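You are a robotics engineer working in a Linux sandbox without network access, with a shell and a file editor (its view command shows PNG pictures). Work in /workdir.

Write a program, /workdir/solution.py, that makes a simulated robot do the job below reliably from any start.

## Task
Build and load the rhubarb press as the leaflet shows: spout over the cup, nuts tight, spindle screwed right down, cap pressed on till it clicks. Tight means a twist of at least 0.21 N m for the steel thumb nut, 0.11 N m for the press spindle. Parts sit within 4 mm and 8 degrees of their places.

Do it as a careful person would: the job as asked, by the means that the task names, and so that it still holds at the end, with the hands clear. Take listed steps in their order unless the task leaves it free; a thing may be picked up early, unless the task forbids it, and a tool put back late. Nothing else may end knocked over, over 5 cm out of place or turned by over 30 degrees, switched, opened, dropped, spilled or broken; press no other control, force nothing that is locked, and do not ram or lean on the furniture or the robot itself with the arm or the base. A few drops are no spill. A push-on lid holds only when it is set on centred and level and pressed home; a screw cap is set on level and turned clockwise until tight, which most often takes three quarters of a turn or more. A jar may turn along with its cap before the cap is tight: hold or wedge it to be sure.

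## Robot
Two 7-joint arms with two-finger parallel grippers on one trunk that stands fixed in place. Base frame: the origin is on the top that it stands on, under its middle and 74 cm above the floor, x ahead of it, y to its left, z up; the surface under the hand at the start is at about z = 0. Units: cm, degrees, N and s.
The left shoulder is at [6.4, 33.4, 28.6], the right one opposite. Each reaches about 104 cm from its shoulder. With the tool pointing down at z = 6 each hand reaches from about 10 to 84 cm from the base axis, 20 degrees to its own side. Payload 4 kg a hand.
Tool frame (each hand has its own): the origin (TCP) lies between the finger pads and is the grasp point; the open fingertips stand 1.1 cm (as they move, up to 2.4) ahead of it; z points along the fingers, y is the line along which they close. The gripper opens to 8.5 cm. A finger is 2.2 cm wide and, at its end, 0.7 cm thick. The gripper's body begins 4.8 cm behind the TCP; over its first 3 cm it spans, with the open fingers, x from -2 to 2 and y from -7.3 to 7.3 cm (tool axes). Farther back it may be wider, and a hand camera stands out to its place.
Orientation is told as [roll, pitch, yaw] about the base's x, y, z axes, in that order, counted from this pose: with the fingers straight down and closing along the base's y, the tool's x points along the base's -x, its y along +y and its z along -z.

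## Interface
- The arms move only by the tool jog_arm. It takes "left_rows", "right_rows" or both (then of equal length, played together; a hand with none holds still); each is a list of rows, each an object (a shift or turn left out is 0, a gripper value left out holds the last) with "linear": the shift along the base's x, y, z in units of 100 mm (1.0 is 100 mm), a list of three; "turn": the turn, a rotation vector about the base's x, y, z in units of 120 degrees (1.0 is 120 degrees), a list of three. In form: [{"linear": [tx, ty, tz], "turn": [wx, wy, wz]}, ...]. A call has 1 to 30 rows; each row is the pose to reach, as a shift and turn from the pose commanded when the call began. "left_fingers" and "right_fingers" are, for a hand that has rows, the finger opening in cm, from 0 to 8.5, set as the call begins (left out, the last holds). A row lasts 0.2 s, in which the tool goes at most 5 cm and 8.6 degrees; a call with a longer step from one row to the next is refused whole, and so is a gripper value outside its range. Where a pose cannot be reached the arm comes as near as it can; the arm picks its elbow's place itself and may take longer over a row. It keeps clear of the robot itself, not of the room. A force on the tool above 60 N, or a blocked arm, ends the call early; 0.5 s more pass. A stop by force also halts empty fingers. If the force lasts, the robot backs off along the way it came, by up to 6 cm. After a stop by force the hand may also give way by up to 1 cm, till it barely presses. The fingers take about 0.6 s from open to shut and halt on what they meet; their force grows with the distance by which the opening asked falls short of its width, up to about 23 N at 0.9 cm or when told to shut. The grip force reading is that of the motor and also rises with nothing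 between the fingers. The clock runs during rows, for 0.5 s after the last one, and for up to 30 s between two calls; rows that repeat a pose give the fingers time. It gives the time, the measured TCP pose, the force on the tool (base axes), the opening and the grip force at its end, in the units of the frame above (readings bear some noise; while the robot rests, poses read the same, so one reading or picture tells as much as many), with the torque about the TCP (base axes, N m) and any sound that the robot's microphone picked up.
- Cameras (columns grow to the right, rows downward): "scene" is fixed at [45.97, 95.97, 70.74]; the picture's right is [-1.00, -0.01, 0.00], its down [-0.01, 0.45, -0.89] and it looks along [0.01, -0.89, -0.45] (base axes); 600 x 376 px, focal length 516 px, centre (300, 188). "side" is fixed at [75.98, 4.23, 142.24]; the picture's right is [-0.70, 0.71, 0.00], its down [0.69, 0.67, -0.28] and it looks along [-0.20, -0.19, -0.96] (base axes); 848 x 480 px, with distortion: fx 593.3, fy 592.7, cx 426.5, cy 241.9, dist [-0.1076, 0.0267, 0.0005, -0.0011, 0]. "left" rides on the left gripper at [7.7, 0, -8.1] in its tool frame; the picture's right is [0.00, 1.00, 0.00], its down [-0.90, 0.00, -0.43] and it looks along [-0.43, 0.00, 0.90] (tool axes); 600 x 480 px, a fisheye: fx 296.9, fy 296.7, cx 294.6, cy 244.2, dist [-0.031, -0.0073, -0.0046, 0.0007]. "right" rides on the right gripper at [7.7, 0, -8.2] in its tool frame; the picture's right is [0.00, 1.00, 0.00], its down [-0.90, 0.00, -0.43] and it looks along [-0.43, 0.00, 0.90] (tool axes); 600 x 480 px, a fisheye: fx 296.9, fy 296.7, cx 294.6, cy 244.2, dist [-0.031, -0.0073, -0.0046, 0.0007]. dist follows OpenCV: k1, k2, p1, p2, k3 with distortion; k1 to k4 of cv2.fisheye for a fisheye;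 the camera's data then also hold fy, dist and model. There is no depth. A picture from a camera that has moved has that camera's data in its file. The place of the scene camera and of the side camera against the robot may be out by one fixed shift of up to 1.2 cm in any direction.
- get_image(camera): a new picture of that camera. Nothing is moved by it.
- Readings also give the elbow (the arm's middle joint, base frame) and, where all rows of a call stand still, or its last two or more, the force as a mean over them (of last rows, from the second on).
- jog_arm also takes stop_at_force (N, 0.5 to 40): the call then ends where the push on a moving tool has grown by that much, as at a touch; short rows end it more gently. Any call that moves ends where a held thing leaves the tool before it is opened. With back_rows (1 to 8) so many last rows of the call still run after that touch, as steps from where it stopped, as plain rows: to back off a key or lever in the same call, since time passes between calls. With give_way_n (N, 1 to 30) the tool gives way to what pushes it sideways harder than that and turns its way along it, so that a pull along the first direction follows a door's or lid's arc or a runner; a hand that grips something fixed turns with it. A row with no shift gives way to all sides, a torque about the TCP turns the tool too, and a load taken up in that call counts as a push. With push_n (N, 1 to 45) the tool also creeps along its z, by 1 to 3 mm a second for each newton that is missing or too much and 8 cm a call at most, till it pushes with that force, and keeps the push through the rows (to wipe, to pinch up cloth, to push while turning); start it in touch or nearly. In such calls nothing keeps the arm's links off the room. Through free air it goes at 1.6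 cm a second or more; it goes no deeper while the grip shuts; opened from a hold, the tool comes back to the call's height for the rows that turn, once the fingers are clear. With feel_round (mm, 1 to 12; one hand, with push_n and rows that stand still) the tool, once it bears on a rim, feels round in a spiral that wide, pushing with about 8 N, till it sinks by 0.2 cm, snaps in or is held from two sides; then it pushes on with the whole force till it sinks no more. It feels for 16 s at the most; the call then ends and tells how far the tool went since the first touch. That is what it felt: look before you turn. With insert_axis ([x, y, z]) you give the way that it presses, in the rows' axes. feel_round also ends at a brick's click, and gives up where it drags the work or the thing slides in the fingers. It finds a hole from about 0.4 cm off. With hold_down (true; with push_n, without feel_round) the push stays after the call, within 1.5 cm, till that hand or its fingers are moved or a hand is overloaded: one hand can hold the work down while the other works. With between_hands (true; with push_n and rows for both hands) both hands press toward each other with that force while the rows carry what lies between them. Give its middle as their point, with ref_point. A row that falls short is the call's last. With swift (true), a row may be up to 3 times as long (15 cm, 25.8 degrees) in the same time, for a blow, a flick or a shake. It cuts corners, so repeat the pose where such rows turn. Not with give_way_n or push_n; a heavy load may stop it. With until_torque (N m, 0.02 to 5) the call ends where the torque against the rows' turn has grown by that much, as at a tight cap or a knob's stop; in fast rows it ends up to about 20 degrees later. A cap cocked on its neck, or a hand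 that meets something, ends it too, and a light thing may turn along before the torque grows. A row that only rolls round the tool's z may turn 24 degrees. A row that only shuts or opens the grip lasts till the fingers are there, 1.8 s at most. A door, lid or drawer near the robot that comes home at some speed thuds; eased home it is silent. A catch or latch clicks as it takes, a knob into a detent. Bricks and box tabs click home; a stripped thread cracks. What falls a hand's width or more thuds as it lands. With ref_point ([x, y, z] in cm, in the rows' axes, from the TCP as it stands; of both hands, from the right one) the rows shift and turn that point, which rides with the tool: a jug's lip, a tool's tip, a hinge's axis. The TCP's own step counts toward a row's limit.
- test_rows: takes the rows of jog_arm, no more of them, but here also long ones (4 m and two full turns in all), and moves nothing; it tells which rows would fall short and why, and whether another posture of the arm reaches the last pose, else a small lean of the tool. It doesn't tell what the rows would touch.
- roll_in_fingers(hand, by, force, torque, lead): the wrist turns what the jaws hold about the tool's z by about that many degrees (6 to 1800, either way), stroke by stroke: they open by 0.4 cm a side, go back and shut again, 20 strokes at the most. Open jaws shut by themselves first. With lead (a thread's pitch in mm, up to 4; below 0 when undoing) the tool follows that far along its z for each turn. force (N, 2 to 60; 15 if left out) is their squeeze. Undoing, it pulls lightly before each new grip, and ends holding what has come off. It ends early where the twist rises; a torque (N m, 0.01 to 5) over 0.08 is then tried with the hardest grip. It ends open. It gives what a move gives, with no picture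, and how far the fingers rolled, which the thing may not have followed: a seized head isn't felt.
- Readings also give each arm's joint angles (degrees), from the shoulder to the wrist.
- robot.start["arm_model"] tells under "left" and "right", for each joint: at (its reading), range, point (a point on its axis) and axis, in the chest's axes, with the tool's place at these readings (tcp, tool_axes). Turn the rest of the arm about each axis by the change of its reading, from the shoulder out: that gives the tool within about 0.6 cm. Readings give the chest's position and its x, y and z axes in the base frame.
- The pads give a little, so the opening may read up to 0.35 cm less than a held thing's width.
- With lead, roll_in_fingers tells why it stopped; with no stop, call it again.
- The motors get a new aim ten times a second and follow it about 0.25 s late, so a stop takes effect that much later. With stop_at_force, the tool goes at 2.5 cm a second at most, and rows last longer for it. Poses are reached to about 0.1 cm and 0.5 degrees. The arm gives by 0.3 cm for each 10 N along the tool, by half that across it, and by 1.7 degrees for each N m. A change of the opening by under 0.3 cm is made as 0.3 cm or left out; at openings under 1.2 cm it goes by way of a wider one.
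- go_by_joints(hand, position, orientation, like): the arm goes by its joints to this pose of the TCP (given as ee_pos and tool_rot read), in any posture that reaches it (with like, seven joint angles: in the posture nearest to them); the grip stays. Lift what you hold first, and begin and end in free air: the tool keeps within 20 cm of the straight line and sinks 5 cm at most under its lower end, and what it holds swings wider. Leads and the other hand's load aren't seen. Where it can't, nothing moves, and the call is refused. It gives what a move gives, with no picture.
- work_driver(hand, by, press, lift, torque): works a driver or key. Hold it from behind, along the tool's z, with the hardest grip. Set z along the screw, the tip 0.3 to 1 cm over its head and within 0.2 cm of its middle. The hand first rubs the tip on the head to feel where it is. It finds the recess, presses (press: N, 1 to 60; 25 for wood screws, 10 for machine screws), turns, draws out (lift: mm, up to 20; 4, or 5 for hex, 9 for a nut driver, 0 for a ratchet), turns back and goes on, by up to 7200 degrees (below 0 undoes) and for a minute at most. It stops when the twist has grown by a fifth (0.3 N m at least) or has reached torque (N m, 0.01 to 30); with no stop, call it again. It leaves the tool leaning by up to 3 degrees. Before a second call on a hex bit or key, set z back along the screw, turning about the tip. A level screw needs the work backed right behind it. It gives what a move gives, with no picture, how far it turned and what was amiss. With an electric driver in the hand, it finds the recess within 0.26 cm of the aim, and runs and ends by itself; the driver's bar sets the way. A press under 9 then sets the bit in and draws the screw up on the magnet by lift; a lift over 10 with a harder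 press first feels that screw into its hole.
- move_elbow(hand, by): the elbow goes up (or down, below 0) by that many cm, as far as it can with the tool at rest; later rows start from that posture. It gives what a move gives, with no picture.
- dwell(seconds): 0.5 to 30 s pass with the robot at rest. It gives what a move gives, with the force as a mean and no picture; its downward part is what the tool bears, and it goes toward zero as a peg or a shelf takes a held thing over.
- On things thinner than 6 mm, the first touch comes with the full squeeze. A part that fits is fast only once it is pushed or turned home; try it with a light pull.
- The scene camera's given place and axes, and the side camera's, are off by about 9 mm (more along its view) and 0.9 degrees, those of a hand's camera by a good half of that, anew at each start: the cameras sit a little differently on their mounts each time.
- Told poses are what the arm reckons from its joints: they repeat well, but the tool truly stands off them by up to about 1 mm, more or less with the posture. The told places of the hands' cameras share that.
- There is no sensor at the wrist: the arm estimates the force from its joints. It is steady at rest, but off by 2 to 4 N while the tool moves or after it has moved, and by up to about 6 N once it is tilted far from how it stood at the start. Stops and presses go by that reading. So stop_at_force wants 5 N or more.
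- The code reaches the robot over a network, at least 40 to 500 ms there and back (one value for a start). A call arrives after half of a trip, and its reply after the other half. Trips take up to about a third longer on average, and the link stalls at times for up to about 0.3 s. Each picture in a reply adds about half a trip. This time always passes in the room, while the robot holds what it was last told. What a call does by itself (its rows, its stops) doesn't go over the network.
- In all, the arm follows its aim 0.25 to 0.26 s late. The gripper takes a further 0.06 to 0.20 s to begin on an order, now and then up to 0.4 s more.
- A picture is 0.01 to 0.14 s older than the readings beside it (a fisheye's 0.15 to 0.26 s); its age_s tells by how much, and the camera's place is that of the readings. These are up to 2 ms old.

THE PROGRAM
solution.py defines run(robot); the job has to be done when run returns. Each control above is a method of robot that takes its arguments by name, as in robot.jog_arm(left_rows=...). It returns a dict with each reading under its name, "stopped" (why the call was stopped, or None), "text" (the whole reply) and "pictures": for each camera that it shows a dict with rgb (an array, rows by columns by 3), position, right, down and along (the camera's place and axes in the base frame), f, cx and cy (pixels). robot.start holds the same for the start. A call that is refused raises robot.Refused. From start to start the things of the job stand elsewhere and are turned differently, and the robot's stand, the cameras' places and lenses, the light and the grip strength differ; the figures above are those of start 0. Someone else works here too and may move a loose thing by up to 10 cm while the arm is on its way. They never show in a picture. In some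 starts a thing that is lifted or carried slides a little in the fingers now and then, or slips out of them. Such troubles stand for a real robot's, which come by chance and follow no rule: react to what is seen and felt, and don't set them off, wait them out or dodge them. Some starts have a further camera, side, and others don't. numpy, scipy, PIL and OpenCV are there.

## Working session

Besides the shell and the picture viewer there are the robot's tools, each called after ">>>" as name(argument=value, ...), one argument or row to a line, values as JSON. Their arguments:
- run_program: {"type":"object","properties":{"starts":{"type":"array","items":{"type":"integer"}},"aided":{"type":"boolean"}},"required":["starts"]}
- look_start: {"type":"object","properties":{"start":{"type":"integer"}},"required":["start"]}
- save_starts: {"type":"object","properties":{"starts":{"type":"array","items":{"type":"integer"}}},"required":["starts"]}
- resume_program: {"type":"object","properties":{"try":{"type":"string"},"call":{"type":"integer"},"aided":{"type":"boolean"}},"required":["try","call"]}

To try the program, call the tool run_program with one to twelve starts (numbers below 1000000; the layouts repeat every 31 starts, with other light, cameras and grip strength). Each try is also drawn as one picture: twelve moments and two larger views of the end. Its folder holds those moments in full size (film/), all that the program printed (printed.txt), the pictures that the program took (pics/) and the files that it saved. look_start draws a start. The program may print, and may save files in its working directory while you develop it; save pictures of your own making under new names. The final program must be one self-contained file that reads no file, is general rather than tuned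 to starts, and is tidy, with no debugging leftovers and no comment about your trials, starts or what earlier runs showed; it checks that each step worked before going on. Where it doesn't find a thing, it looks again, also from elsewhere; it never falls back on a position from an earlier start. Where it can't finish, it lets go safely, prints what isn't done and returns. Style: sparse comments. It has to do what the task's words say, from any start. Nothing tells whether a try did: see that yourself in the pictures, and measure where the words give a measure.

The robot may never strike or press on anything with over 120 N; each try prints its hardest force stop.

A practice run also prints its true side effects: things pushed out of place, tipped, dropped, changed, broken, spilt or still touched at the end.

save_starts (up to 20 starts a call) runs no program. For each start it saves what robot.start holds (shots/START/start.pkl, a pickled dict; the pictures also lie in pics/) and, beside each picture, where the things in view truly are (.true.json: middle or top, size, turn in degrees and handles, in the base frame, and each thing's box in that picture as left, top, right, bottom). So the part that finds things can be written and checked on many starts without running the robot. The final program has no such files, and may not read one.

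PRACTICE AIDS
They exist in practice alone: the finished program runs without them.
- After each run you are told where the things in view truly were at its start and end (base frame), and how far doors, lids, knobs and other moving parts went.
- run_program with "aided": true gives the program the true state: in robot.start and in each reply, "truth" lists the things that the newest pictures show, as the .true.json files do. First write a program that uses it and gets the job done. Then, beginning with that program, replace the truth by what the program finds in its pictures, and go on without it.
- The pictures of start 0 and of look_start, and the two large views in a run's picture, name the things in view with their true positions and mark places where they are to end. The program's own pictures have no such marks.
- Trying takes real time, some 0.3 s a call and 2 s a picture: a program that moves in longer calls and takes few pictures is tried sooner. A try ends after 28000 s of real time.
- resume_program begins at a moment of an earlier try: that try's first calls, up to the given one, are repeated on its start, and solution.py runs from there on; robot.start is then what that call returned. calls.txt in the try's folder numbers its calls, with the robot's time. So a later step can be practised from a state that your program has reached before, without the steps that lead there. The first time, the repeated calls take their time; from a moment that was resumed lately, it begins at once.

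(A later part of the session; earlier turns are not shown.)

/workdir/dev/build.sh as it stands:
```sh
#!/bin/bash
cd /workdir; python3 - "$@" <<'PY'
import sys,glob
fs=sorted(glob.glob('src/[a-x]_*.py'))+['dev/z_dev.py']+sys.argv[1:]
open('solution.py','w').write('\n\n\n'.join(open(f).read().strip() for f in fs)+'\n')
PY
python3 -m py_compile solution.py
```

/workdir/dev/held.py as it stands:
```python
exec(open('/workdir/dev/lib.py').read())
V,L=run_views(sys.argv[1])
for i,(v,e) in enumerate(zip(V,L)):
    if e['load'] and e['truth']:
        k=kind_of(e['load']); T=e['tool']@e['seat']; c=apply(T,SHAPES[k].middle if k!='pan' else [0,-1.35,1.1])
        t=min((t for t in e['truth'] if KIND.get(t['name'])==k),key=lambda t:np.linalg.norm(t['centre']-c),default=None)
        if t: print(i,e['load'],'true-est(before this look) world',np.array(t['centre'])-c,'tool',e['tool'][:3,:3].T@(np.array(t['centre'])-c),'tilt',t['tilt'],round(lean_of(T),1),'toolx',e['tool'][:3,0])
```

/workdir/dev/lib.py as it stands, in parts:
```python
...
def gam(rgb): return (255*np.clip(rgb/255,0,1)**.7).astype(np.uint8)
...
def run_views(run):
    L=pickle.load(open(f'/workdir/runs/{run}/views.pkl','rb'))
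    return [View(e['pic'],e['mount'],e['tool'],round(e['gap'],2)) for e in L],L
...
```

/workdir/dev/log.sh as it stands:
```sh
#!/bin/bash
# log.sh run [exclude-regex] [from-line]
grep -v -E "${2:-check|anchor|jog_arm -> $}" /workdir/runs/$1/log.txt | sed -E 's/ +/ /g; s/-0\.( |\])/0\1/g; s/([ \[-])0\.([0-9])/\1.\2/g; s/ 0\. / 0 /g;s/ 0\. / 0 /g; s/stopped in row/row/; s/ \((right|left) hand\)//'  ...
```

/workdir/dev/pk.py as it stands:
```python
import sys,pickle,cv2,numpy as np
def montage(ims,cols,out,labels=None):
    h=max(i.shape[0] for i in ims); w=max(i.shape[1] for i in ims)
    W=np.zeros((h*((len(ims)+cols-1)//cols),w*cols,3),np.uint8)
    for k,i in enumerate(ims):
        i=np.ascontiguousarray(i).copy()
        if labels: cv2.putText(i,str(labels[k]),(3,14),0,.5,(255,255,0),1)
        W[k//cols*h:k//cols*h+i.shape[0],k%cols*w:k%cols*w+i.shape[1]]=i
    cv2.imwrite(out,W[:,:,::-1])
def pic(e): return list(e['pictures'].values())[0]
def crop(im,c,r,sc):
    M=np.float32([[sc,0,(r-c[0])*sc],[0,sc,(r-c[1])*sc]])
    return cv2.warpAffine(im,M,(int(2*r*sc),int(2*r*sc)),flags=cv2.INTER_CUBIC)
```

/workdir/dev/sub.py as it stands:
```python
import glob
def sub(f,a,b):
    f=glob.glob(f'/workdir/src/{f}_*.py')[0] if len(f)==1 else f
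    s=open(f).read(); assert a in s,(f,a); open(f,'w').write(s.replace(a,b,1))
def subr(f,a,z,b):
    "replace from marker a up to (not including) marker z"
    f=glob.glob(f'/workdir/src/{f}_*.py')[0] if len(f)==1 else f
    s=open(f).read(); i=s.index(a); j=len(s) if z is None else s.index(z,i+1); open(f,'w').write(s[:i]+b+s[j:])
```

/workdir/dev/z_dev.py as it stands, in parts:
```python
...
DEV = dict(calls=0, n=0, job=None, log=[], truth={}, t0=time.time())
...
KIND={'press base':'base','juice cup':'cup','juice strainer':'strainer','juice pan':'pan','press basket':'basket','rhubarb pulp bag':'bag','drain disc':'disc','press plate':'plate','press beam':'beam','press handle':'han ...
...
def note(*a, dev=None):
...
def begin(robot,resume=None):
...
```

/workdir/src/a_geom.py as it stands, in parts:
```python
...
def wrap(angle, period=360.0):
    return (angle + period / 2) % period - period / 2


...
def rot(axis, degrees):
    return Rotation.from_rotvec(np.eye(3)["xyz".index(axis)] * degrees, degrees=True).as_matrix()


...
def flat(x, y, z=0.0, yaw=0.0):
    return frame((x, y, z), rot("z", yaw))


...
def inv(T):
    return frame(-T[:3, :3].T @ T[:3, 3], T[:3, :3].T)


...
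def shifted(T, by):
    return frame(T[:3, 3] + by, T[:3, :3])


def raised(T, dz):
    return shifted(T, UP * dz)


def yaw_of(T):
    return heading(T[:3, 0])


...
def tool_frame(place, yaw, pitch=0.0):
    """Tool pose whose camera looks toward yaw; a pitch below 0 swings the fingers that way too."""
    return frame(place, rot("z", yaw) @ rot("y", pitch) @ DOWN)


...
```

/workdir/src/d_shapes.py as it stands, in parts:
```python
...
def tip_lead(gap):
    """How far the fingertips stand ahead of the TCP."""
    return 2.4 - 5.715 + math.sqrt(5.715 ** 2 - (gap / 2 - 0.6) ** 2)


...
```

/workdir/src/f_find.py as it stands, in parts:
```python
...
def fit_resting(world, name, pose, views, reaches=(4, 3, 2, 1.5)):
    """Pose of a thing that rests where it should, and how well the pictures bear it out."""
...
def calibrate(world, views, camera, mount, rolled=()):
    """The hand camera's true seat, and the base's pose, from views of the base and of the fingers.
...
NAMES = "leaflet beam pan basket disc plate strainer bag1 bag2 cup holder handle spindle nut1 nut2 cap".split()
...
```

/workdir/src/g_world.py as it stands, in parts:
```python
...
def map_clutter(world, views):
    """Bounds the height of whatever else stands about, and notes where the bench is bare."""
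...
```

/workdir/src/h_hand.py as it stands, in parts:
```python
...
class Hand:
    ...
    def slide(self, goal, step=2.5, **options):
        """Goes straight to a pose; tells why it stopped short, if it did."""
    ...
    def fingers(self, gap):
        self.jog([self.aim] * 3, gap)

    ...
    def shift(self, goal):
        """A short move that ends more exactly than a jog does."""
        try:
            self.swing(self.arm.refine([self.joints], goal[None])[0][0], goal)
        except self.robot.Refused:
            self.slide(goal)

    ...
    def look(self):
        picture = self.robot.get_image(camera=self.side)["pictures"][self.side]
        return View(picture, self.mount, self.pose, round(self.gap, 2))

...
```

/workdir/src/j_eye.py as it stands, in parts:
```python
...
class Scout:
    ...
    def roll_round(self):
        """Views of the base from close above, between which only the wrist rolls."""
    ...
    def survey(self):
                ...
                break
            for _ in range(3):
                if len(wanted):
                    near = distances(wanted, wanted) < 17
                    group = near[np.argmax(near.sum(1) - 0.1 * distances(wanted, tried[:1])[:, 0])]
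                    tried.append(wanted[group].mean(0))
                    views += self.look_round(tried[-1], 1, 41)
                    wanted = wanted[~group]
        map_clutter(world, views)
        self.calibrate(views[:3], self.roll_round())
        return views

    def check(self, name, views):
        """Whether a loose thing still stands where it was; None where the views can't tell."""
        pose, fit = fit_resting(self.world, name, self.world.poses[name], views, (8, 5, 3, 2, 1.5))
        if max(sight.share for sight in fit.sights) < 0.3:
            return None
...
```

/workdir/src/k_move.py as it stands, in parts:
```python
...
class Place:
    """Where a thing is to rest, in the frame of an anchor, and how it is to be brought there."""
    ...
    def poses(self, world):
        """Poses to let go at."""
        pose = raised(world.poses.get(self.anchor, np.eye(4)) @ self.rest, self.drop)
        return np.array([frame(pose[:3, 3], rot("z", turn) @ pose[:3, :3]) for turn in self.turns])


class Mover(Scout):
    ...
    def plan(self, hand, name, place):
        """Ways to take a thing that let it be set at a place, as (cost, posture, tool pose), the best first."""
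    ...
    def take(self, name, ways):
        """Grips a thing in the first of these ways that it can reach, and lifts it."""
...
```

>>> run_program(
  starts=[4,14],
  aided=true,
)

```text
start 4: the program ran to its end; ended at 401 s after 257 calls; force stops 0; side effects: none; picture: runs/019_start4/film.png
truly, at the start (base frame, cm): press base middle [42.8, 47.0, 9.2], turned -135.0 degrees; juice cup middle [21.1, 39.4, 1.8], turned 98.0 degrees; juice strainer middle [26.6, 55.2, 1.3], turned -120.0 degrees; juice pan middle [54.8, 62.8, 1.1], turned -61.0 degrees; press basket middle [59.3, 84.1, 2.9], turned -35.0 degrees; rhubarb pulp bag middle [61.4, 44.1, 0.9], turned -10.0 degrees; drain disc middle [72.4, 53.5, 0.5], turned 57.0 degrees; rhubarb pulp bag middle [43.1, 71.4, 0.9], turned 109.0 degrees; press plate middle [70.6, 73.2, 1.4], turned 155.0 degrees; press beam middle [17.0, 12.7, 0.9], turned -91.0 degrees; press handle middle [38.2, 19.0, 0.7], turned 33.0 degrees; steel thumb nut middle [30.7, 36.4, 0.8], turned -103.0 degrees; steel thumb nut middle [34.5, 31.9, 0.8], turned -45.0 degrees; press spindle middle [28.1, 30.2, 1.5], turned 75.0 degrees; spindle cap middle [14.8, 29.9, 0.9], turned 29.0 degrees; spindle holder middle [29.2, 25.2, 2.3], turned -115.0 degrees
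truly, at the end (base frame, cm): press base middle [42.8, 47.0, 9.2], turned -135.0 degrees; juice cup middle [38.5, 51.2, 2.8], turned 143.0 degrees; juice strainer middle [38.5, 51.2, 4.1], turned 76.0 degrees; juice pan middle [44.4, 45.5, 6.7], turned -136.0 degrees; press basket middle [45.2, 44.6, 8.9], turned 0.0 degrees; rhubarb pulp bag middle [45.0, 44.2, 9.6], turned -45.0 degrees; drain disc middle [45.3, 44.7, 8.2], turned 0.0 degrees; rhubarb pulp bag middle [44.7, 44.0, 6.9], turned 44.0 degrees; press plate middle [45.4, 44.6, 11.9], turned -161.0 degrees; press beam middle [45.3, 44.6, 16.7], turned 46.0 degrees; press handle middle [38.2, 19.0, 0.7], turned 33.0 degrees; steel thumb nut middle [30.7, 36.4, 0.8], turned -103.0 degrees; steel thumb nut middle [34.5, 31.9, 0.8], turned -45.0 degrees; press spindle middle [28.1, 30.2, 1.5], turned 75.0 degrees; spindle cap middle [14.8, 29.9, 0.9], turned 29.0 degrees; spindle holder middle [29.2, 25.2, 2.3], turned -115.0 degrees
not where they were: strainer
not where they were: bag1
the beam slipped out of the fingers

start 14: the program ran to its end; ended at 445 s after 224 calls; force stops 0; side effects: none; picture: runs/019_start14/film.png
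truly, at the start (base frame, cm): press base middle [41.0, 46.3, 9.2], turned -48.0 degrees; juice cup middle [16.4, 40.0, 1.8], turned 34.0 degrees; juice strainer middle [25.7, 54.6, 1.3], turned -90.0 degrees; juice pan middle [49.0, 65.4, 1.1], turned -143.0 degrees; press basket middle [55.7, 79.2, 2.9], turned -94.0 degrees; rhubarb pulp bag middle [81.1, 58.8, 0.9], turned 171.0 degrees; drain disc middle [66.6, 73.4, 0.5], turned 156.0 degrees; rhubarb pulp bag middle [58.0, 52.1, 0.9], turned 111.0 degrees; press plate middle [69.9, 49.7, 1.4], turned -48.0 degrees; press beam middle [24.8, 8.8, 0.9], turned -60.0 degrees; press handle middle [23.0, 22.6, 0.7], turned -42.0 degrees; steel thumb nut middle [31.5, 26.6, 0.8], turned 85.0 degrees; steel thumb nut middle [47.3, 28.6, 0.8], turned -33.0 degrees; press spindle middle [25.8, 38.6, 4.2], turned -136.0 degrees; spindle cap middle [22.5, 34.1, 0.9], turned -80.0 degrees; rhubarb press leaflet middle [62.7, 16.0, 13.3], turned -148.0 degrees
truly, at the end (base frame, cm): press base middle [41.0, 46.3, 9.2], turned -48.0 degrees; juice cup middle [36.5, 42.5, 2.8], turned -75.0 degrees; juice strainer middle [36.5, 42.5, 4.1], turned 174.0 degrees; juice pan middle [42.7, 47.7, 6.7], turned -49.0 degrees; press basket middle [43.1, 23.8, 2.9], turned 114.0 degrees; rhubarb pulp bag middle [43.8, 48.8, 6.9], turned 132.0 degrees; drain disc middle [44.2, 49.2, 8.2], turned -159.0 degrees; rhubarb pulp bag middle [43.1, 48.2, 9.6], turned 127.0 degrees; press plate middle [43.7, 48.7, 11.9], turned -6.0 degrees; press beam middle [43.7, 48.6, 16.7], turned -48.0 degrees; press handle middle [23.0, 22.6, 0.7], turned -42.0 degrees; steel thumb nut middle [31.5, 26.6, 0.8], turned 85.0 degrees; steel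 thumb nut middle [47.3, 28.6, 0.8], turned -33.0 degrees; press spindle middle [25.8, 38.6, 4.2], turned -136.0 degrees; spindle cap middle [22.5, 34.1, 0.9], turned -80.0 degrees; spindle holder middle [25.8, 38.6, 2.3], turned -136.0 degrees
the beam stands 2.5 cm too high
```

```bash
cd /workdir && dev/log.sh 019_start4 'check|anchor|jog_arm -> |seat|gripped' 1 130; echo; dev/log.sh 019_start14 'check|anchor|seat|gripped' 1 130 | sed -n '/basket/,$p' | head -24
```

```text
[9|p3] calibrated 3 [-.2 -.11 -.9 -.46 .23 .06] [45.62 45.03 0 ]
[9|p3] survey 3 missing ['plate', 'cup'] wanted 10
[15|p6] survey 6 missing [] wanted 3
[19|p8] survey 8 missing [] wanted 0
[26|p11] calibrated 6 [-.72 -.2 -.97 -.43 .14 -.48] [45.32 44.53 0 ]
[26|p11] MARK survey 56 s
[27|p12] TRUTH base[ .05 -3.53 9.2 ] y0 t0
[27|p12] ways cup [(38, 20), (39, 20), (39, 20)]
[30|p13] search cup 1 [-.29 -.71]
[37|p15]#2 load cup .47 .50 .02 .68 [ .12 .04 -.03 -.17 -.23 -.03]
[41|p16]#4 load cup .50 .67 -.04 .67 [-.01 .01 -.03 -.11 -.05 0 ]
[44|p16] lowered .15 [-.8 -.3 .7]
[47|p17] TRUTH cup[ .12 -9.46 2.8 ] y-82 t0
[47|p17] MARK cup 69 s
[47|p17] ways strainer [(50, 0), (50, 0), (50, 0)]
[50|p18] search strainer 1 [-.57 -.66]
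[50|p18] TROUBLE not where they were: strainer
[52|p18] ways strainer [(48, 0), (49, 0), (49, 0)]
[62|p21]#7 load strainer .24 .72 -.11 .81 [-.04 .05 -.09 .07 .36 0 ]
[66|p22]#9 load strainer .66 .80 .04 .82 [-.01 .03 .03 .2 .43 0 ]
[69|p22] lowered .26 [-.7 -.9 .4]
[72|p23] TRUTH strainer[ .13 -9.52 4.1 ] y-149 t0
[72|p23] MARK strainer 85 s
[72|p23] ways pan [(19, 0), (19, 0), (19, 0)]
[84|p26]#12 load pan .42 .54 .06 .75 [ .04 0 0 .02 .02 -.23]
[88|p27]#14 load pan .64 .66 .02 .78 [ .03 0 -.02 -.01 -.1 -.14]
[91|p27] lowered .03 [-1.4 -1.5 .8]
[94|p28] TRUTH pan[0 -1.35 6.7 ] y-1 t0
[94|p28] MARK pan 98 s
[94|p28] ways basket [(6, 0), (6, 0), (8, 0)]
[99|p29] search basket 1 [-.6 .31]
[107|p31]#17 load basket .43 .44 .02 .69 [ .08 0 -.04 -.01 -.06 0 ]
[111|p32]#19 load basket .64 .66 .03 .69 [ .03 .01 -.02 -.06 -.21 -.01]
[114|p32] lowered .23 [-.8 -1.7 -.7]
[117|p33] TRUTH basket[-.01 -.05 8.9 ] y136 t0
[117|p33] MARK basket 113 s
[117|p33] ways bag1 [(5, 0), (9, 0), (11, 0)]
[121|p34] search bag1 1 [-.74 -.53]
[121|p34] TROUBLE not where they were: bag1
[123|p34] ways bag1 [(3, 0), (10, 0), (10, 0)]
[134|p37]#22 load bag1 .30 .47 -.14 .55 [-.11 .01 -.03 -.03 -.31 .01]
[138|p38]#24 load bag1 .44 .49 -.04 .54 [-.14 .01 .1 -.05 -.53 -.01]
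[141|p38] lowered -.48 [-1.3 -1.8 -.8]
[144|p39] TRUTH bag[-10.99 11.73 .9 ] y125 t0 bag[ .99 -.05 6.9 ] y179 t0
[144|p39] MARK bag1 128 s
[144|p39] ways disc [(14, 0), (14, 0), (14, 0)]
[148|p40] search disc 1 [-.39 .63]
[156|p42]#27 load disc .22 .60 -.14 .72 [-.1 .05 -.03 .04 .39 0 ]
[160|p43]#29 load disc .60 .65 .03 .73 [-.07 0 .1 .18 .52 0 ]
[163|p43] lowered -.25 [-2.1 -3.2 -1. ]
[166|p44] TRUTH disc[ .19 -.01 8.3 ] y135 t0
[166|p44] MARK disc 142 s
[166|p44] ways bag2 [(6, 0), (7, 0), (13, 10)]
[179|p47]#32 load bag2 .40 .48 -.14 .58 [ .24 -.03 -.13 .08 -3.76 .02]
[183|p48]#34 load bag2 .48 .47 -.02 .59 [-.22 .01 .08 .12 2.66 -.05]
[186|p48] lowered -.64 [-.3 0 -.4]
[189|p49] TRUTH bag[.49 .04 9.6 ] y90 t0 bag[ .84 -.03 6.9 ] y179 t0
[189|p49] MARK bag2 156 s
[189|p49] ways plate [(14, 10), (14, 10), (14, 10)]
[201|p52]#37 load plate .37 .59 .13 .70 [ .06 -.01 .03 -.13 .07 -.01]
[205|p53]#39 load plate .59 .62 .03 .69 [ .05 0 -.06 -.16 .12 0 ]
[208|p53] lowered .07 [-2.1 .4 .5]
[211|p54] TRUTH plate[-.11 0 11.9 ] y-26 t0
[211|p54] MARK plate 171 s
[211|p54] ways beam []
[211|p54] stage left [33.62 .03] 14.93
[220|p56] TROUBLE the beam slipped out of the fingers
[221|p56] search beam 0 False
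[223|p57] search beam 1 [ .52 -1.07]
[223|p57] ways beam []
[223|p57] stage left [33.62 .03] 10.27
[233|p60]#43 load beam .44 .61 -.06 .71 [ .04 .03 -.06 -.05 -.18 -.05]
[235|p60] lowered .04 [-.4 -.1 -4.4]
[248|p63]#45 load beam .12 .40 .26 .73 [ .07 -.1 -.05 .26 -.04 .02]
[251|p64]#47 load beam .59 .63 -.03 .73 [ .03 0 -.05 -.02 -.25 .09]
[254|p64] lowered .07 [-.4 .9 -2.1]
[257|p65] TRUTH beam[-.04 .04 16.7 ] y-179 t0
[257|p65] MARK beam 205 s

[94|p27] ways basket [(4, 0), (4, 0), (4, 0)]
[104|p30]#17 load basket .27 .29 .12 .50 [-.06 .06 -.01 .14 .4 -.16]
[108|p31]#19 load basket .33 .47 .07 .57 [ .04 .06 -.03 -.13 -.33 -.06]
[111|p31] jog_arm -> row 9: force
[111|p31] lowered .19 [ 1.8 -.1 2.5]
[114|p32] TRUTH basket[-.1 -.04 8.9 ] y-89 t0
[114|p32] MARK basket 121 s
[114|p32] ways bag1 [(25, 20), (34, 32), (39, 20)]
[124|p35]#22 load bag1 .30 .42 -.11 .54 [ .04 -.02 -.04 .09 -2.52 -.12]
[128|p36]#24 load bag1 .30 .43 -.12 .59 [-.03 0 -.05 -.02 -.67 .04]
[131|p36] lowered -.51 [ 1.9 -.2 .8]
[134|p37] TRUTH bag[-.01 .02 6.9 ] y180 t0 bag[ 6.87 13.01 .9 ] y160 t0
[134|p37] MARK bag1 137 s
[134|p37] ways disc [(22, 10), (22, 10), (22, 10)]
[144|p40]#27 load disc .61 .66 .02 .74 [ .12 -.03 -.08 0 .16 .02]
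[148|p41]#29 load disc .48 .69 -.04 .73 [ .1 -.02 -.13 -.03 .24 .01]
[151|p41] lowered -.54 [-.5 1. 2.2]
[154|p42] TRUTH disc[ .27 -.17 8.3 ] y-111 t0
[154|p42] MARK disc 152 s
[154|p42] ways bag2 [(5, 0), (10, 0), (12, 10)]
[165|p45]#32 load bag2 .26 .43 .12 .58 [ .43 -.03 .02 .08 -4.72 .2 ]
[169|p46]#34 load bag2 .40 .52 -.04 .59 [-.01 -.03 -.03 .1 -.26 .07]
[172|p46] lowered -.46 [ 2.6 -2. .5]
[175|p47] TRUTH bag[-.05 .18 6.9 ] y-179 t0 bag[-.06 -.74 9.6 ] y176 t0
```

```bash
cd /workdir && python3 dev/held.py 019_start4 | grep -E "bag|disc" | cut -c1-150 | sed 's/true-est(before this look)//'; python3 dev/held.py 019_start14 | grep -E "bag|disc"| cut -c1-150 | sed 's/true-est(before this look)//';  dev/log.sh 019_start14 'check|anchor|seat|gripped' 1 130 | sed -n '/MARK bag2/,$p' | head -24
```

```text
35 bag1  world [0.04 0.08 0.  ] tool [ 0.07 -0.07 -0.  ] tilt 1 0.0 toolx [ 0.95  0.33 -0.  ]
36 bag1  world [-0.07 -0.09  0.02] tool [ 0.01  0.11 -0.02] tilt 1 0.1 toolx [ 0.71 -0.7  -0.  ]
37 bag1  world [-0.13 -0.09 -0.13] tool [-0.03  0.15  0.13] tilt 1 0.1 toolx [ 0.71 -0.7  -0.  ]
40 disc  world [0.   0.13 0.05] tool [ 0.04 -0.12 -0.05] tilt 0 0.0 toolx [0.97 0.26 0.  ]
41 disc  world [-0.03 -0.05 -0.04] tool [0.02 0.06 0.04] tilt 1 0.2 toolx [ 0.71 -0.7   0.  ]
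42 disc  world [-0.02 -0.05 -0.18] tool [0.02 0.05 0.18] tilt 1 0.1 toolx [ 0.72 -0.7   0.  ]
45 bag2  world [0.15 0.04 0.1 ] tool [ 0.14 -0.07 -0.1 ] tilt 1 0.0 toolx [ 0.99 -0.16  0.  ]
46 bag2  world [-0.01 -0.04  0.03] tool [ 0.02  0.04 -0.03] tilt 1 0.1 toolx [ 0.71 -0.7   0.  ]
47 bag2  world [-0.11  0.   -0.14] tool [-0.09  0.07  0.13] tilt 4 0.1 toolx [ 0.7  -0.71  0.07]
33 bag1  world [ 0.04  0.05 -0.  ] tool [ 0.03 -0.06  0.01] tilt 0 0.0 toolx [ 0.93 -0.15  0.35]
34 bag1  world [-0.06 -0.04  0.01] tool [-0.01  0.07 -0.01] tilt 0 0.2 toolx [ 0.61 -0.71  0.35]
35 bag1  world [-0.08  0.01  0.08] tool [-0.02  0.05 -0.1 ] tilt 2 0.1 toolx [ 0.61 -0.7   0.39]
38 disc  world [-0.06 -0.1   0.05] tool [ 0.1   0.01 -0.07] tilt 0 0.0 toolx [-0.49 -0.85 -0.17]
39 disc  world [ 0.03 -0.1   0.01] tool [ 0.1  -0.   -0.03] tilt 0 0.1 toolx [ 0.19 -0.97 -0.17]
40 disc  world [ 0.04 -0.12  0.03] tool [ 0.11 -0.02 -0.05] tilt 0 0.0 toolx [ 0.19 -0.97 -0.17]
43 bag2  world [ 0. -0. -0.] tool [ 0. -0.  0.] tilt 1 0.0 toolx [ 0.37 -0.93  0.  ]
44 bag2  world [ 0.18 -0.16  0.02] tool [ 0.23 -0.03 -0.02] tilt 1 0.0 toolx [ 0.66 -0.75  0.  ]
45 bag2  world [-0.09  0.09  0.01] tool [-0.13  0.01 -0.02] tilt 5 0.2 toolx [ 0.66 -0.75  0.09]
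[175|p47] MARK bag2 167 s
[175|p47] ways plate [(5, 0), (5, 0), (5, 0)]
[185|p50]#37 load plate .29 .52 .12 .72 [ .1 .04 .04 -.14 -.09 0 ]
[189|p51]#39 load plate .31 .48 -.13 .72 [-.09 0 -.06 .07 .09 0 ]
[192|p51] jog_arm -> row 9: force
[192|p51] lowered .14 [.6 .1 2.1]
[195|p52] TRUTH plate[-.05 .02 11.9 ] y43 t0
[195|p52] MARK plate 183 s
[195|p52] ways beam [(6, 0), (27, 0)]
[207|p55]#42 load beam .30 .54 -.04 .64 [ .29 -.05 -.1 .07 -.32 .15]
[210|p56]#44 load beam .53 .59 .05 .65 [ .27 0 0 0 -.5 .16]
[212|p56] jog_arm -> row 2: force
[212|p56] lowered 2.52 [ 1.8 -.8 -1.1]
[212|p56] TROUBLE the beam stands 2.5 cm too high
[215|p57]#46 load beam .53 .56 .00 .62 [ .29 .01 -.1 -.05 .04 .13]
[218|p58]#48 load beam .46 .58 .04 .64 [ .28 0 -.03 -.1 -.11 .09]
[221|p58] jog_arm -> row 4: force
[221|p58] lowered .39 [ 1.2 1.3 -2.9]
[224|p59] TRUTH beam[ .05 -.01 16.7 ] y1 t0
[224|p59] MARK beam 208 s
```

View /workdir/runs/019_start14/film.png

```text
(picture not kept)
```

```bash
cd /workdir && python3 - <<'E'
exec(open('dev/lib.py').read())
V,L=run_views('019_start14')
for i,e in enumerate(L):
    if i>=40 and i<50:
        print(i,e['call'],e['load'],e['tool'][:3,3],round(e['gap'],1),[(t['centre'],t['tilt']) for t in e['truth'] if t['name']=='press basket'])
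montage([cv2.resize(gam(V[i].rgb),(500,400)) for i in (41,44,45,46,47,48)],3,'pics/m1.png',list(map(str,(41,44,45,46,47,48))))
E
grep -n -E "^ *(15[2-9]|16[0-9]|17[0-9])\b" runs/019_start14/calls.txt | cut -c1-170 | head -30
```

```text
40 148 disc [43.69 48.28 15.72] 5.8 [([43.6, 48.8, 8.9], 0)]
41 154 None [43.64 48.22 20.59] 6.8 [([43.6, 48.5, 16.2], 3)]
42 158 None [58.05 52.02  9.2 ] 7.4 [([43.1, 23.8, 2.9], 180)]
43 162 bag2 [58.09 52.08  2.19] 5.4 [([43.1, 23.8, 2.9], 180)]
44 165 bag2 [43.74 48.45 22.67] 5.4 [([43.1, 23.8, 2.9], 180)]
45 169 bag2 [43.49 48.7  15.66] 5.4 [([43.1, 23.8, 2.9], 180)]
46 175 None [43.42 48.73 20.76] 6.4 [([43.1, 23.8, 2.9], 180)]
47 178 None [69.94 49.63 10.54] 4.4 [([43.1, 23.8, 2.9], 180)]
48 182 plate [69.85 49.74  3.61] 2.8 [([43.1, 23.8, 2.9], 180)]
49 185 plate [43.69 48.6  24.17] 2.8 [([43.1, 23.8, 2.9], 180)]
152:152 326.7 s jog_arm
153:153 328.2 s jog_arm
154:154 328.7 s get_image
155:155 330.9 s jog_arm
156:156 333.2 s go_by_joints
157:157 334.7 s go_by_joints
158:158 335.2 s get_image
159:159 336.6 s go_by_joints
160:160 340.3 s jog_arm
161:161 342.3 s jog_arm
162:162 342.7 s get_image
163:163 344.5 s jog_arm
164:164 346.8 s go_by_joints
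165:165 347.4 s get_image
166:166 349.2 s go_by_joints
167:167 350.6 s jog_arm
168:168 352.7 s jog_arm
169:169 353.2 s get_image
170:170 354.8 s go_by_joints
171:171 356.0 s jog_arm
172:172 359.1 s jog_arm
173:173 360.9 s jog_arm
174:174 362.5 s jog_arm
175:175 363.0 s get_image
176:176 365.4 s jog_arm
177:177 369.0 s go_by_joints
178:178 369.6 s get_image
179:179 371.0 s go_by_joints
```

View /workdir/pics/m1.png

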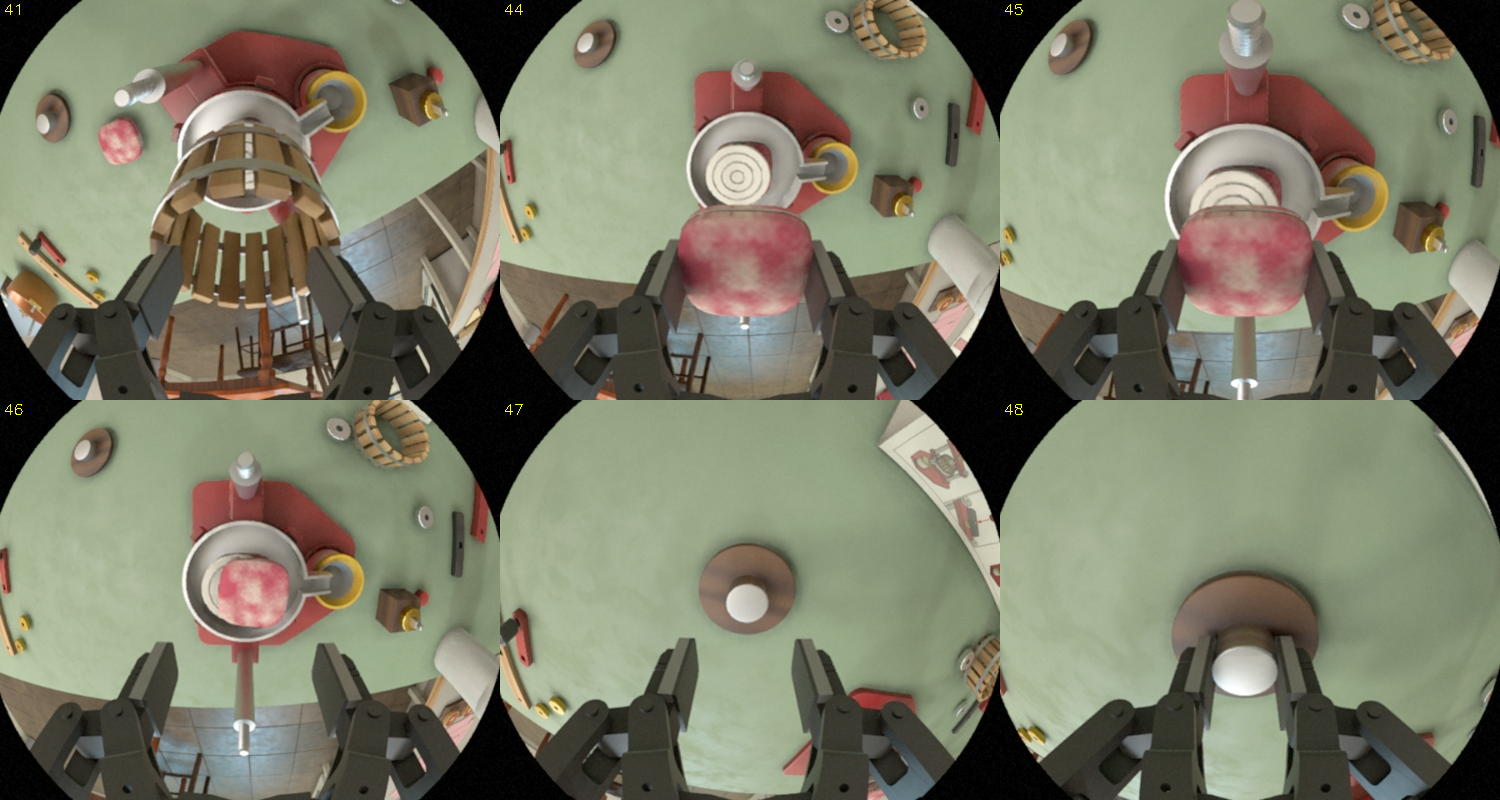

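```bash
cd /workdir && ls runs/019_start14/*.pkl runs/019_start4/*.pkl | xargs -n1 basename | tr '\n' ' ' && python3 - <<'E'
import sys; sys.path.insert(0,'dev')
from sub import *
sub('j','''        map_clutter(world, views)
        self.calibrate(views[:3], self.roll_round())
        return views
''','''        map_clutter(world, views)
        self.calibrate(views[:3], self.roll_round())
        for view in views:
            view.pose = view.told @ self.hand.mount
        for name in world.poses.keys() & set(NAMES):
            world.poses[name] = fit_resting(world, name, world.poses[name], views, (8, 5, 3, 2, 1.5))[0]
        map_clutter(world, views)
''')
E
cat > dev/ex1.py <<'E'
def tr(job,kind,near):
    job.hand.look()
    return min((t for t in DEV['truth'] if KIND.get(t['name'])==kind),key=lambda t:np.linalg.norm(np.array(t['centre'])-near))
@guarded
def run(robot):
    job=begin(robot,('019_start14',26)); h=job.hand; W=job.world
    name='bag2'; spot=W.poses[name].copy(); st=Place(None,spot,[0])
    for k in range(18):
        job.take(name,job.plan(h,name,st)); 
        tool=raised(spot@inv(h.seat),5.8); h.shift(tool)
        a=tr(job,'bag',spot[:3,3]); g=h.gap
        style=k%3; h.load=None
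        if style==0: h.fingers(6.3)
        if style==1: h.fingers(g+0.12)
        if style==2: h.fingers(g+0.3)
        b=tr(job,'bag',spot[:3,3]); d=tool[:3,:3].T@(np.array(b['centre'])-a['centre'])
        note('DROP',style,g,h.gap,d,'tilt',a['tilt'],'dyaw',wrap(b['yaw']-a['yaw']))
        h.fingers(7.4); W.poses[name]=flat(*b['centre'][:2],0,b['yaw'])
E
dev/build.sh dev/ex1.py; grep -m1 "MARK survey" runs/019_start14/log.txt
```

```text
start.pkl state114.pkl state134.pkl state154.pkl state175.pkl state195.pkl state224.pkl state29.pkl state50.pkl state71.pkl state94.pkl views.pkl start.pkl state117.pkl state144.pkl state166.pkl state189.pkl state211.pkl state257.pkl state26.pkl state47.pkl state72.pkl state94.pkl views.pkl [29|p11] MARK survey 57 s
```

```bash
cd /workdir && sed -i "s/('019_start14',26)/('019_start14',29)/" dev/ex1.py && dev/build.sh dev/ex1.py
```

```text
(no output)
```

>>> resume_program(
  try="019_start14",
  call=29,
  aided=true,
)

```text
start 14: the program ran to its end; ended at 446 s after 235 calls; force stops 0; side effects: none; picture: runs/020_start14/film.png
truly, at the start (base frame, cm): press base middle [41.0, 46.3, 9.2], turned -48.0 degrees; juice cup middle [16.4, 40.0, 1.8], turned 34.0 degrees; juice strainer middle [25.7, 54.6, 1.3], turned -90.0 degrees; juice pan middle [49.0, 65.4, 1.1], turned -143.0 degrees; press basket middle [55.7, 79.2, 2.9], turned -94.0 degrees; rhubarb pulp bag middle [81.1, 58.8, 0.9], turned 171.0 degrees; drain disc middle [66.6, 73.4, 0.5], turned 156.0 degrees; rhubarb pulp bag middle [58.0, 52.1, 0.9], turned 111.0 degrees; press plate middle [69.9, 49.7, 1.4], turned -48.0 degrees; press beam middle [24.8, 8.8, 0.9], turned -60.0 degrees; press handle middle [23.0, 22.6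, 0.7], turned -42.0 degrees; steel thumb nut middle [31.5, 26.6, 0.8], turned 85.0 degrees; steel thumb nut middle [47.3, 28.6, 0.8], turned -33.0 degrees; press spindle middle [25.8, 38.6, 4.2], turned -136.0 degrees; spindle cap middle [22.5, 34.1, 0.9], turned -80.0 degrees; rhubarb press leaflet middle [62.7, 16.0, 13.3], turned -148.0 degrees
truly, at the end (base frame, cm): press base middle [41.0, 46.3, 9.2], turned -48.0 degrees; juice cup middle [16.4, 40.0, 1.8], turned 34.0 degrees; juice strainer middle [25.7, 54.6, 1.3], turned -90.0 degrees; juice pan middle [49.0, 65.4, 1.1], turned -143.0 degrees; press basket middle [55.7, 79.2, 2.9], turned -94.0 degrees; rhubarb pulp bag middle [81.1, 58.8, 0.9], turned 171.0 degrees; drain disc middle [66.6, 73.4, 0.5], turned 156.0 degrees; rhubarb pulp bag middle [58.6, 50.6, 0.9], turned 22.0 degrees; press plate middle [69.9, 49.7, 1.4], turned -48.0 degrees; press beam middle [24.8, 8.8, 0.9], turned -60.0 degrees; press handle middle [23.0, 22.6, 0.7], turned -42.0 degrees; steel thumb nut middle [31.5, 26.6, 0.8], turned 85.0 degrees; steel thumb nut middle [47.3, 28.6, 0.8], turned -33.0 degrees; press spindle middle [25.8, 38.6, 4.2], turned -136.0 degrees; spindle cap middle [22.5, 34.1, 0.9], turned -80.0 degrees; brass thumb nut middle [68.6, 82.0, 0.8], turned -135.0 degrees
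```

```bash
cd /workdir && grep -E "DROP|EXC" runs/020_start14/log.txt | cut -d' ' -f2- | sort -s -k2,2
```

```text
DROP 0 5.40 6.36 [0.06 0.13 5.8 ] tilt 0 dyaw 0.00
DROP 0 5.40 6.36 [0.06 1.4  5.81] tilt 2 dyaw 1.00
DROP 0 5.40 6.36 [-0.01  1.64  5.89] tilt 2 dyaw 0.00
DROP 0 5.40 6.36 [0.02 1.52 5.9 ] tilt 2 dyaw 0.00
DROP 0 5.40 6.36 [0.01 1.3  5.9 ] tilt 2 dyaw 0.00
DROP 0 5.40 6.36 [-0.02  1.6   5.81] tilt 2 dyaw 0.00
DROP 1 5.40 5.52 [0.05 1.75 5.8 ] tilt 1 dyaw 0.00
DROP 1 5.40 5.56 [0.01 1.62 5.9 ] tilt 2 dyaw 0.00
DROP 1 5.40 5.56 [0.01 1.32 5.9 ] tilt 2 dyaw 0.00
DROP 1 5.40 5.56 [-0.01  1.62  5.8 ] tilt 2 dyaw 0.00
DROP 1 5.40 5.56 [-0.06  1.49  5.9 ] tilt 2 dyaw 0.00
DROP 1 5.40 5.56 [0.03 1.74 5.9 ] tilt 2 dyaw 0.00
DROP 2 5.40 5.75 [0.05 1.21 5.8 ] tilt 1 dyaw 0.00
DROP 2 5.40 5.75 [0.01 1.33 5.89] tilt 2 dyaw 0.00
DROP 2 5.40 5.75 [0.02 1.54 5.89] tilt 2 dyaw 0.00
DROP 2 5.40 5.75 [0.03 1.52 5.9 ] tilt 2 dyaw 0.00
DROP 2 5.40 5.75 [0.02 1.52 5.8 ] tilt 2 dyaw 0.00
DROP 2 5.40 5.75 [0.05 1.42 5.8 ] tilt 2 dyaw 0.00
```

```bash
cd /workdir && python3 - <<'E'
exec(open('dev/lib.py').read())
V,L=run_views('020_start14')
for i,e in enumerate(L[:12]):
    print(i,e['call'],e['load'],e['tool'][:3,3],round(yaw_of(e['tool'])),round(e['gap'],2),[(t['centre'],t['yaw'],t['tilt']) for t in e['truth'] if 'bag' in t['name'] and t['centre'][0]<70])
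print([t for t in L[0]['truth'] if 'bag' in t['name']][0])
montage([cv2.resize(gam(V[i].rgb)[150:400,160:440],None,fx=1.8,fy=1.8) for i in (1,2,3,5,6,7)],3,'pics/m1.png',list(map(str,(1,2,3,5,6,7))))
E
```

```text
0 32 None [58.05 51.92  9.12] -68 7.43 [([58.0, 52.1, 0.9], 111.0, 0)]
1 36 bag2 [58.04 52.06  2.25] -68 5.4 [([58.1, 52.1, 0.9], 111.0, 0)]
2 39 bag2 [57.99 51.95  8.05] -68 5.4 [([58.0, 52.0, 6.7], 112.0, 0)]
3 41 None [57.97 51.96  8.04] -68 6.36 [([57.9, 51.9, 0.9], 112.0, 0)]
4 45 None [57.88 51.86  9.21] -68 7.43 [([57.9, 51.9, 0.9], 112.0, 0)]
5 49 bag2 [57.91 51.95  2.17] -68 5.4 [([57.9, 51.9, 0.9], 112.0, 1)]
6 52 bag2 [57.9  51.92  7.97] -157 5.4 [([57.8, 51.9, 6.7], 23.0, 1)]
7 54 None [57.9  51.91  7.98] -157 5.52 [([57.1, 53.5, 0.9], 23.0, 0)]
8 59 None [57.15 53.5   9.24] -67 7.43 [([57.1, 53.5, 0.9], 23.0, 0)]
9 63 bag2 [57.17 53.58  2.24] -67 5.4 [([57.2, 53.6, 0.9], 23.0, 1)]
10 66 bag2 [58.06 51.78  8.02] -67 5.4 [([58.1, 51.8, 6.7], 23.0, 1)]
11 68 None [58.05 51.81  8.03] -67 5.75 [([57.0, 51.3, 0.9], 23.0, 0)]
{'name': 'rhubarb pulp bag', 'centre': [81.1, 58.8, 0.9], 'size': [5.4, 5.4, 1.8], 'yaw': 171.0, 'tilt': 0, 'foot_top_z': [0.0, 1.8]}
```

View /workdir/pics/m1.png

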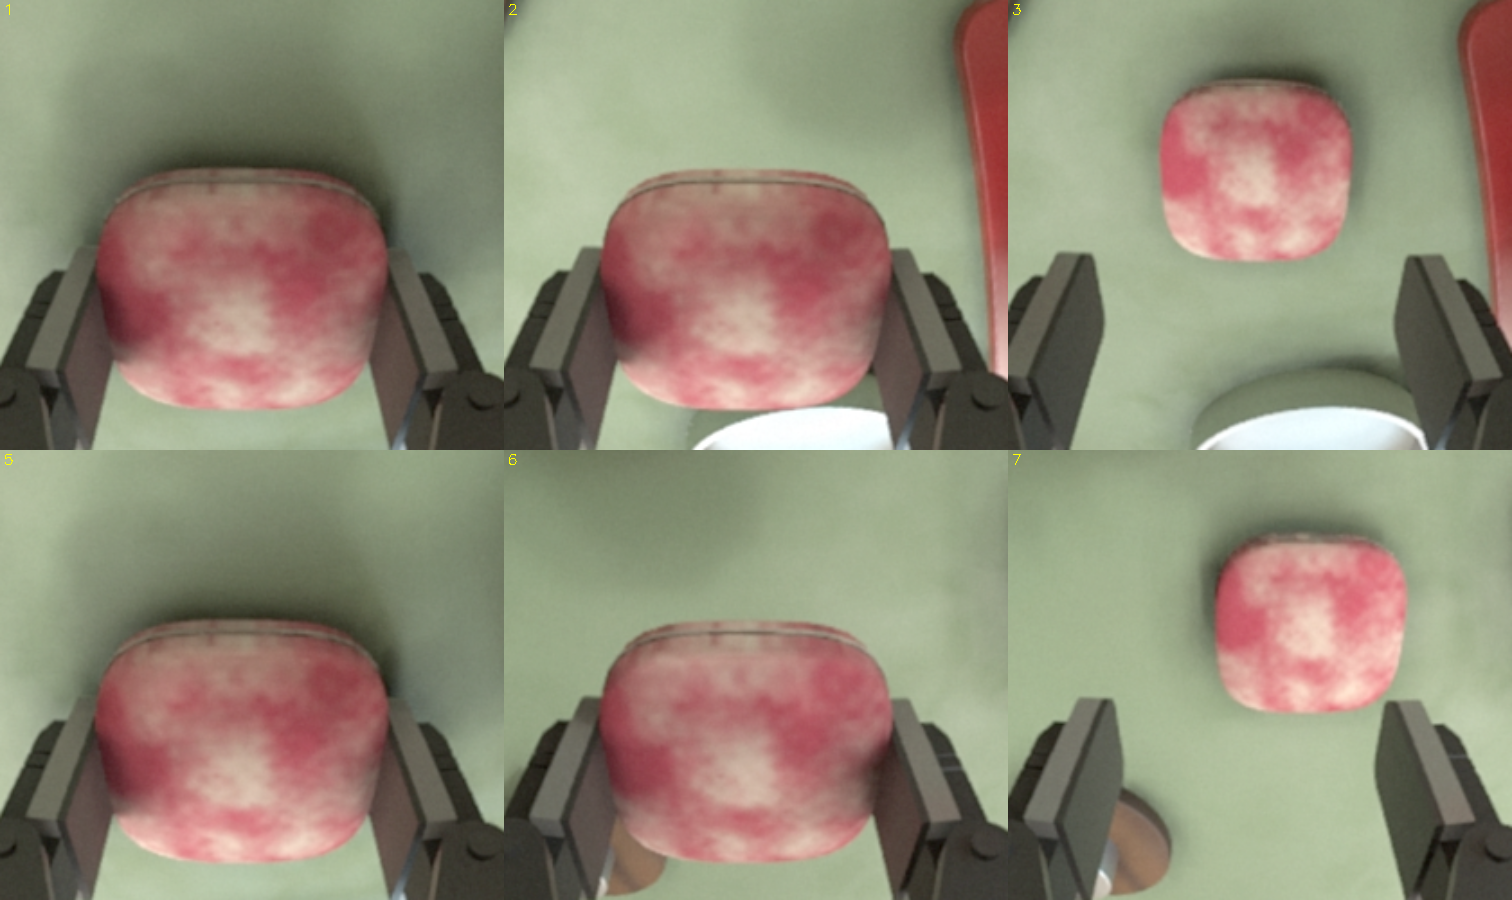

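```bash
cd /workdir && cat > dev/ex1.py <<'E'
def tr(job,kind,near):
    job.hand.look()
    return min((t for t in DEV['truth'] if KIND.get(t['name'])==kind),key=lambda t:np.linalg.norm(np.array(t['centre'])-near))
@guarded
def run(robot):
    job=begin(robot,('019_start14',29)); h=job.hand; W=job.world
    name='bag2'; spot=W.poses[name].copy(); st=Place(None,spot,[0])
    job.take(name,job.plan(h,name,st)); yaw0=yaw_of(h.aim)+180; h.slide(raised(h.aim,-7)); h.load=None; h.fingers(8); pos=spot[:3,3]; yaw=0
    b=tr(job,'bag',pos)
    for k in range(30):
        tip,corner,pitch=[(0.12,0,0),(0.3,0,0),(0.5,0,0),(0.7,0,0),(0.85,0,0),(0.2,45,0),(0.6,45,0),(0.35,0,15),(0.6,0,15),(0.6,0,35)][k%10]
        gy=yaw0+wrap(b['yaw']+corner-yaw0,90); w=6.2 if corner else 5.4
        tool=tool_frame((*b['centre'][:2],0.9),gy,pitch)@flat(0,0,(0.9-tip)/math.cos(math.radians(pitch))-tip_lead(w))
        h.shift(raised(tool,3)); h.slide(tool); h.fingers(0); h.slide(raised(tool,3))
        tool=shifted(tool,np.r_[pos[:2]-b['centre'][:2],5.8]); h.shift(tool)
        a=tr(job,'bag',pos); g=h.gap
        h.fingers(8)
        b=tr(job,'bag',pos); d=rot('z',gy).T@(np.array(b['centre'])-a['centre'])
        note('DROP',k%10,tip,corner,pitch,g,d,'tilt',a['tilt'],'dyaw',wrap(b['yaw']-a['yaw']))
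E
dev/build.sh dev/ex1.py
```

```text
(no output)
```

>>> resume_program(
  try="019_start14",
  call=29,
  aided=true,
)

```text
start 14: the program ran to its end; ended at 442 s after 251 calls; force stops 0; side effects: none; picture: runs/021_start14/film.png
truly, at the start (base frame, cm): press base middle [41.0, 46.3, 9.2], turned -48.0 degrees; juice cup middle [16.4, 40.0, 1.8], turned 34.0 degrees; juice strainer middle [25.7, 54.6, 1.3], turned -90.0 degrees; juice pan middle [49.0, 65.4, 1.1], turned -143.0 degrees; press basket middle [55.7, 79.2, 2.9], turned -94.0 degrees; rhubarb pulp bag middle [81.1, 58.8, 0.9], turned 171.0 degrees; drain disc middle [66.6, 73.4, 0.5], turned 156.0 degrees; rhubarb pulp bag middle [58.0, 52.1, 0.9], turned 111.0 degrees; press plate middle [69.9, 49.7, 1.4], turned -48.0 degrees; press beam middle [24.8, 8.8, 0.9], turned -60.0 degrees; press handle middle [23.0, 22.6, 0.7], turned -42.0 degrees; steel thumb nut middle [31.5, 26.6, 0.8], turned 85.0 degrees; steel thumb nut middle [47.3, 28.6, 0.8], turned -33.0 degrees; press spindle middle [25.8, 38.6, 4.2], turned -136.0 degrees; spindle cap middle [22.5, 34.1, 0.9], turned -80.0 degrees; rhubarb press leaflet middle [62.7, 16.0, 13.3], turned -148.0 degrees
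truly, at the end (base frame, cm): press base middle [41.0, 46.3, 9.2], turned -48.0 degrees; juice cup middle [16.4, 40.0, 1.8], turned 34.0 degrees; juice strainer middle [25.7, 54.6, 1.3], turned -90.0 degrees; juice pan middle [49.0, 65.4, 1.1], turned -143.0 degrees; press basket middle [55.7, 79.2, 2.9], turned -94.0 degrees; rhubarb pulp bag middle [81.1, 58.8, 0.9], turned 171.0 degrees; drain disc middle [66.6, 73.4, 0.5], turned 156.0 degrees; rhubarb pulp bag middle [58.1, 52.0, 0.9], turned 112.0 degrees; press plate middle [69.9, 49.7, 1.4], turned -48.0 degrees; press beam middle [24.8, 8.8, 0.9], turned -60.0 degrees; press handle middle [23.0, 22.6, 0.7], turned -42.0 degrees; steel thumb nut middle [31.5, 26.6, 0.8], turned 85.0 degrees; steel thumb nut middle [47.3, 28.6, 0.8], turned -33.0 degrees; press spindle middle [25.8, 38.6, 4.2], turned -136.0 degrees; spindle cap middle [22.5, 34.1, 0.9], turned -80.0 degrees; brass thumb nut middle [68.6, 82.0, 0.8], turned -135.0 degrees
```

```bash
cd /workdir && grep -E "DROP|EXC" runs/021_start14/log.txt | cut -d' ' -f2- | sort -s -k2,2
```

```text
DROP 0 0.12 0 0 5.40 [ 0.04 -1.3  -5.8 ] tilt 1 dyaw 0.00
DROP 0 0.12 0 0 5.40 [ 0.05 -1.21 -5.8 ] tilt 1 dyaw 0.00
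DROP 0 0.12 0 0 5.40 [ 0.   0.  -5.8] tilt 1 dyaw 0.00
DROP 1 0.30 0 0 5.40 [ 0.   0.  -5.8] tilt 0 dyaw 0.00
DROP 1 0.30 0 0 5.40 [ 0.04  0.09 -5.8 ] tilt 1 dyaw 0.00
DROP 1 0.30 0 0 5.40 [ 0.   0.  -5.8] tilt 0 dyaw 0.00
DROP 2 0.50 0 0 5.40 [ 0.   0.  -5.8] tilt 0 dyaw 0.00
DROP 2 0.50 0 0 5.40 [ 0.   0.  -5.8] tilt 0 dyaw 0.00
DROP 2 0.50 0 0 5.40 [ 0.06 -0.13 -5.9 ] tilt 1 dyaw 0.00
DROP 3 0.70 0 0 5.36 [-0.04 -0.09 -5.8 ] tilt 1 dyaw 0.00
DROP 3 0.70 0 0 5.36 [-0.06  0.13 -5.8 ] tilt 0 dyaw 0.00
DROP 3 0.70 0 0 5.36 [ 0.   0.  -5.8] tilt 0 dyaw 0.00
DROP 4 0.85 0 0 5.36 [ 0.   0.  -5.8] tilt 0 dyaw 0.00
DROP 4 0.85 0 0 5.36 [ 0.   0.  -5.7] tilt 0 dyaw 0.00
DROP 4 0.85 0 0 5.36 [-0.04 -0.09 -5.7 ] tilt 0 dyaw 0.00
DROP 5 0.20 45 0 6.24 [-0.02 -1.43 -5.8 ] tilt 0 dyaw 0.00
DROP 5 0.20 45 0 6.24 [-0.03  1.62 -5.8 ] tilt 1 dyaw 0.00
DROP 5 0.20 45 0 6.24 [ 0.01  0.22 -5.8 ] tilt 0 dyaw 0.00
DROP 6 0.60 45 0 6.24 [ 0.05  0.13 -5.8 ] tilt 1 dyaw 0.00
DROP 6 0.60 45 0 6.24 [ 0.   0.  -5.8] tilt 0 dyaw 0.00
DROP 6 0.60 45 0 6.24 [ 0.   0.  -5.7] tilt 1 dyaw 0.00
DROP 7 0.35 0 15 5.40 [ 0.   0.  -5.8] tilt 1 dyaw 0.00
DROP 7 0.35 0 15 5.40 [ 0.09 -0.04 -5.9 ] tilt 1 dyaw 0.00
DROP 7 0.35 0 15 5.40 [ 0.04  0.09 -5.8 ] tilt 0 dyaw 0.00
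DROP 8 0.60 0 15 5.36 [ 0.09 -0.04 -5.8 ] tilt 0 dyaw 0.00
DROP 8 0.60 0 15 5.36 [ 0.09 -0.04 -5.8 ] tilt 0 dyaw 0.00
DROP 8 0.60 0 15 5.40 [ 0.   0.  -5.8] tilt 0 dyaw 0.00
DROP 9 0.60 0 35 5.40 [ 0.13  0.06 -5.7 ] tilt 0 dyaw 1.00
DROP 9 0.60 0 35 5.40 [ 0.09 -0.04 -5.7 ] tilt 0 dyaw 0.00
DROP 9 0.60 0 35 5.40 [ 0.09 -0.04 -5.7 ] tilt 1 dyaw 1.00
```

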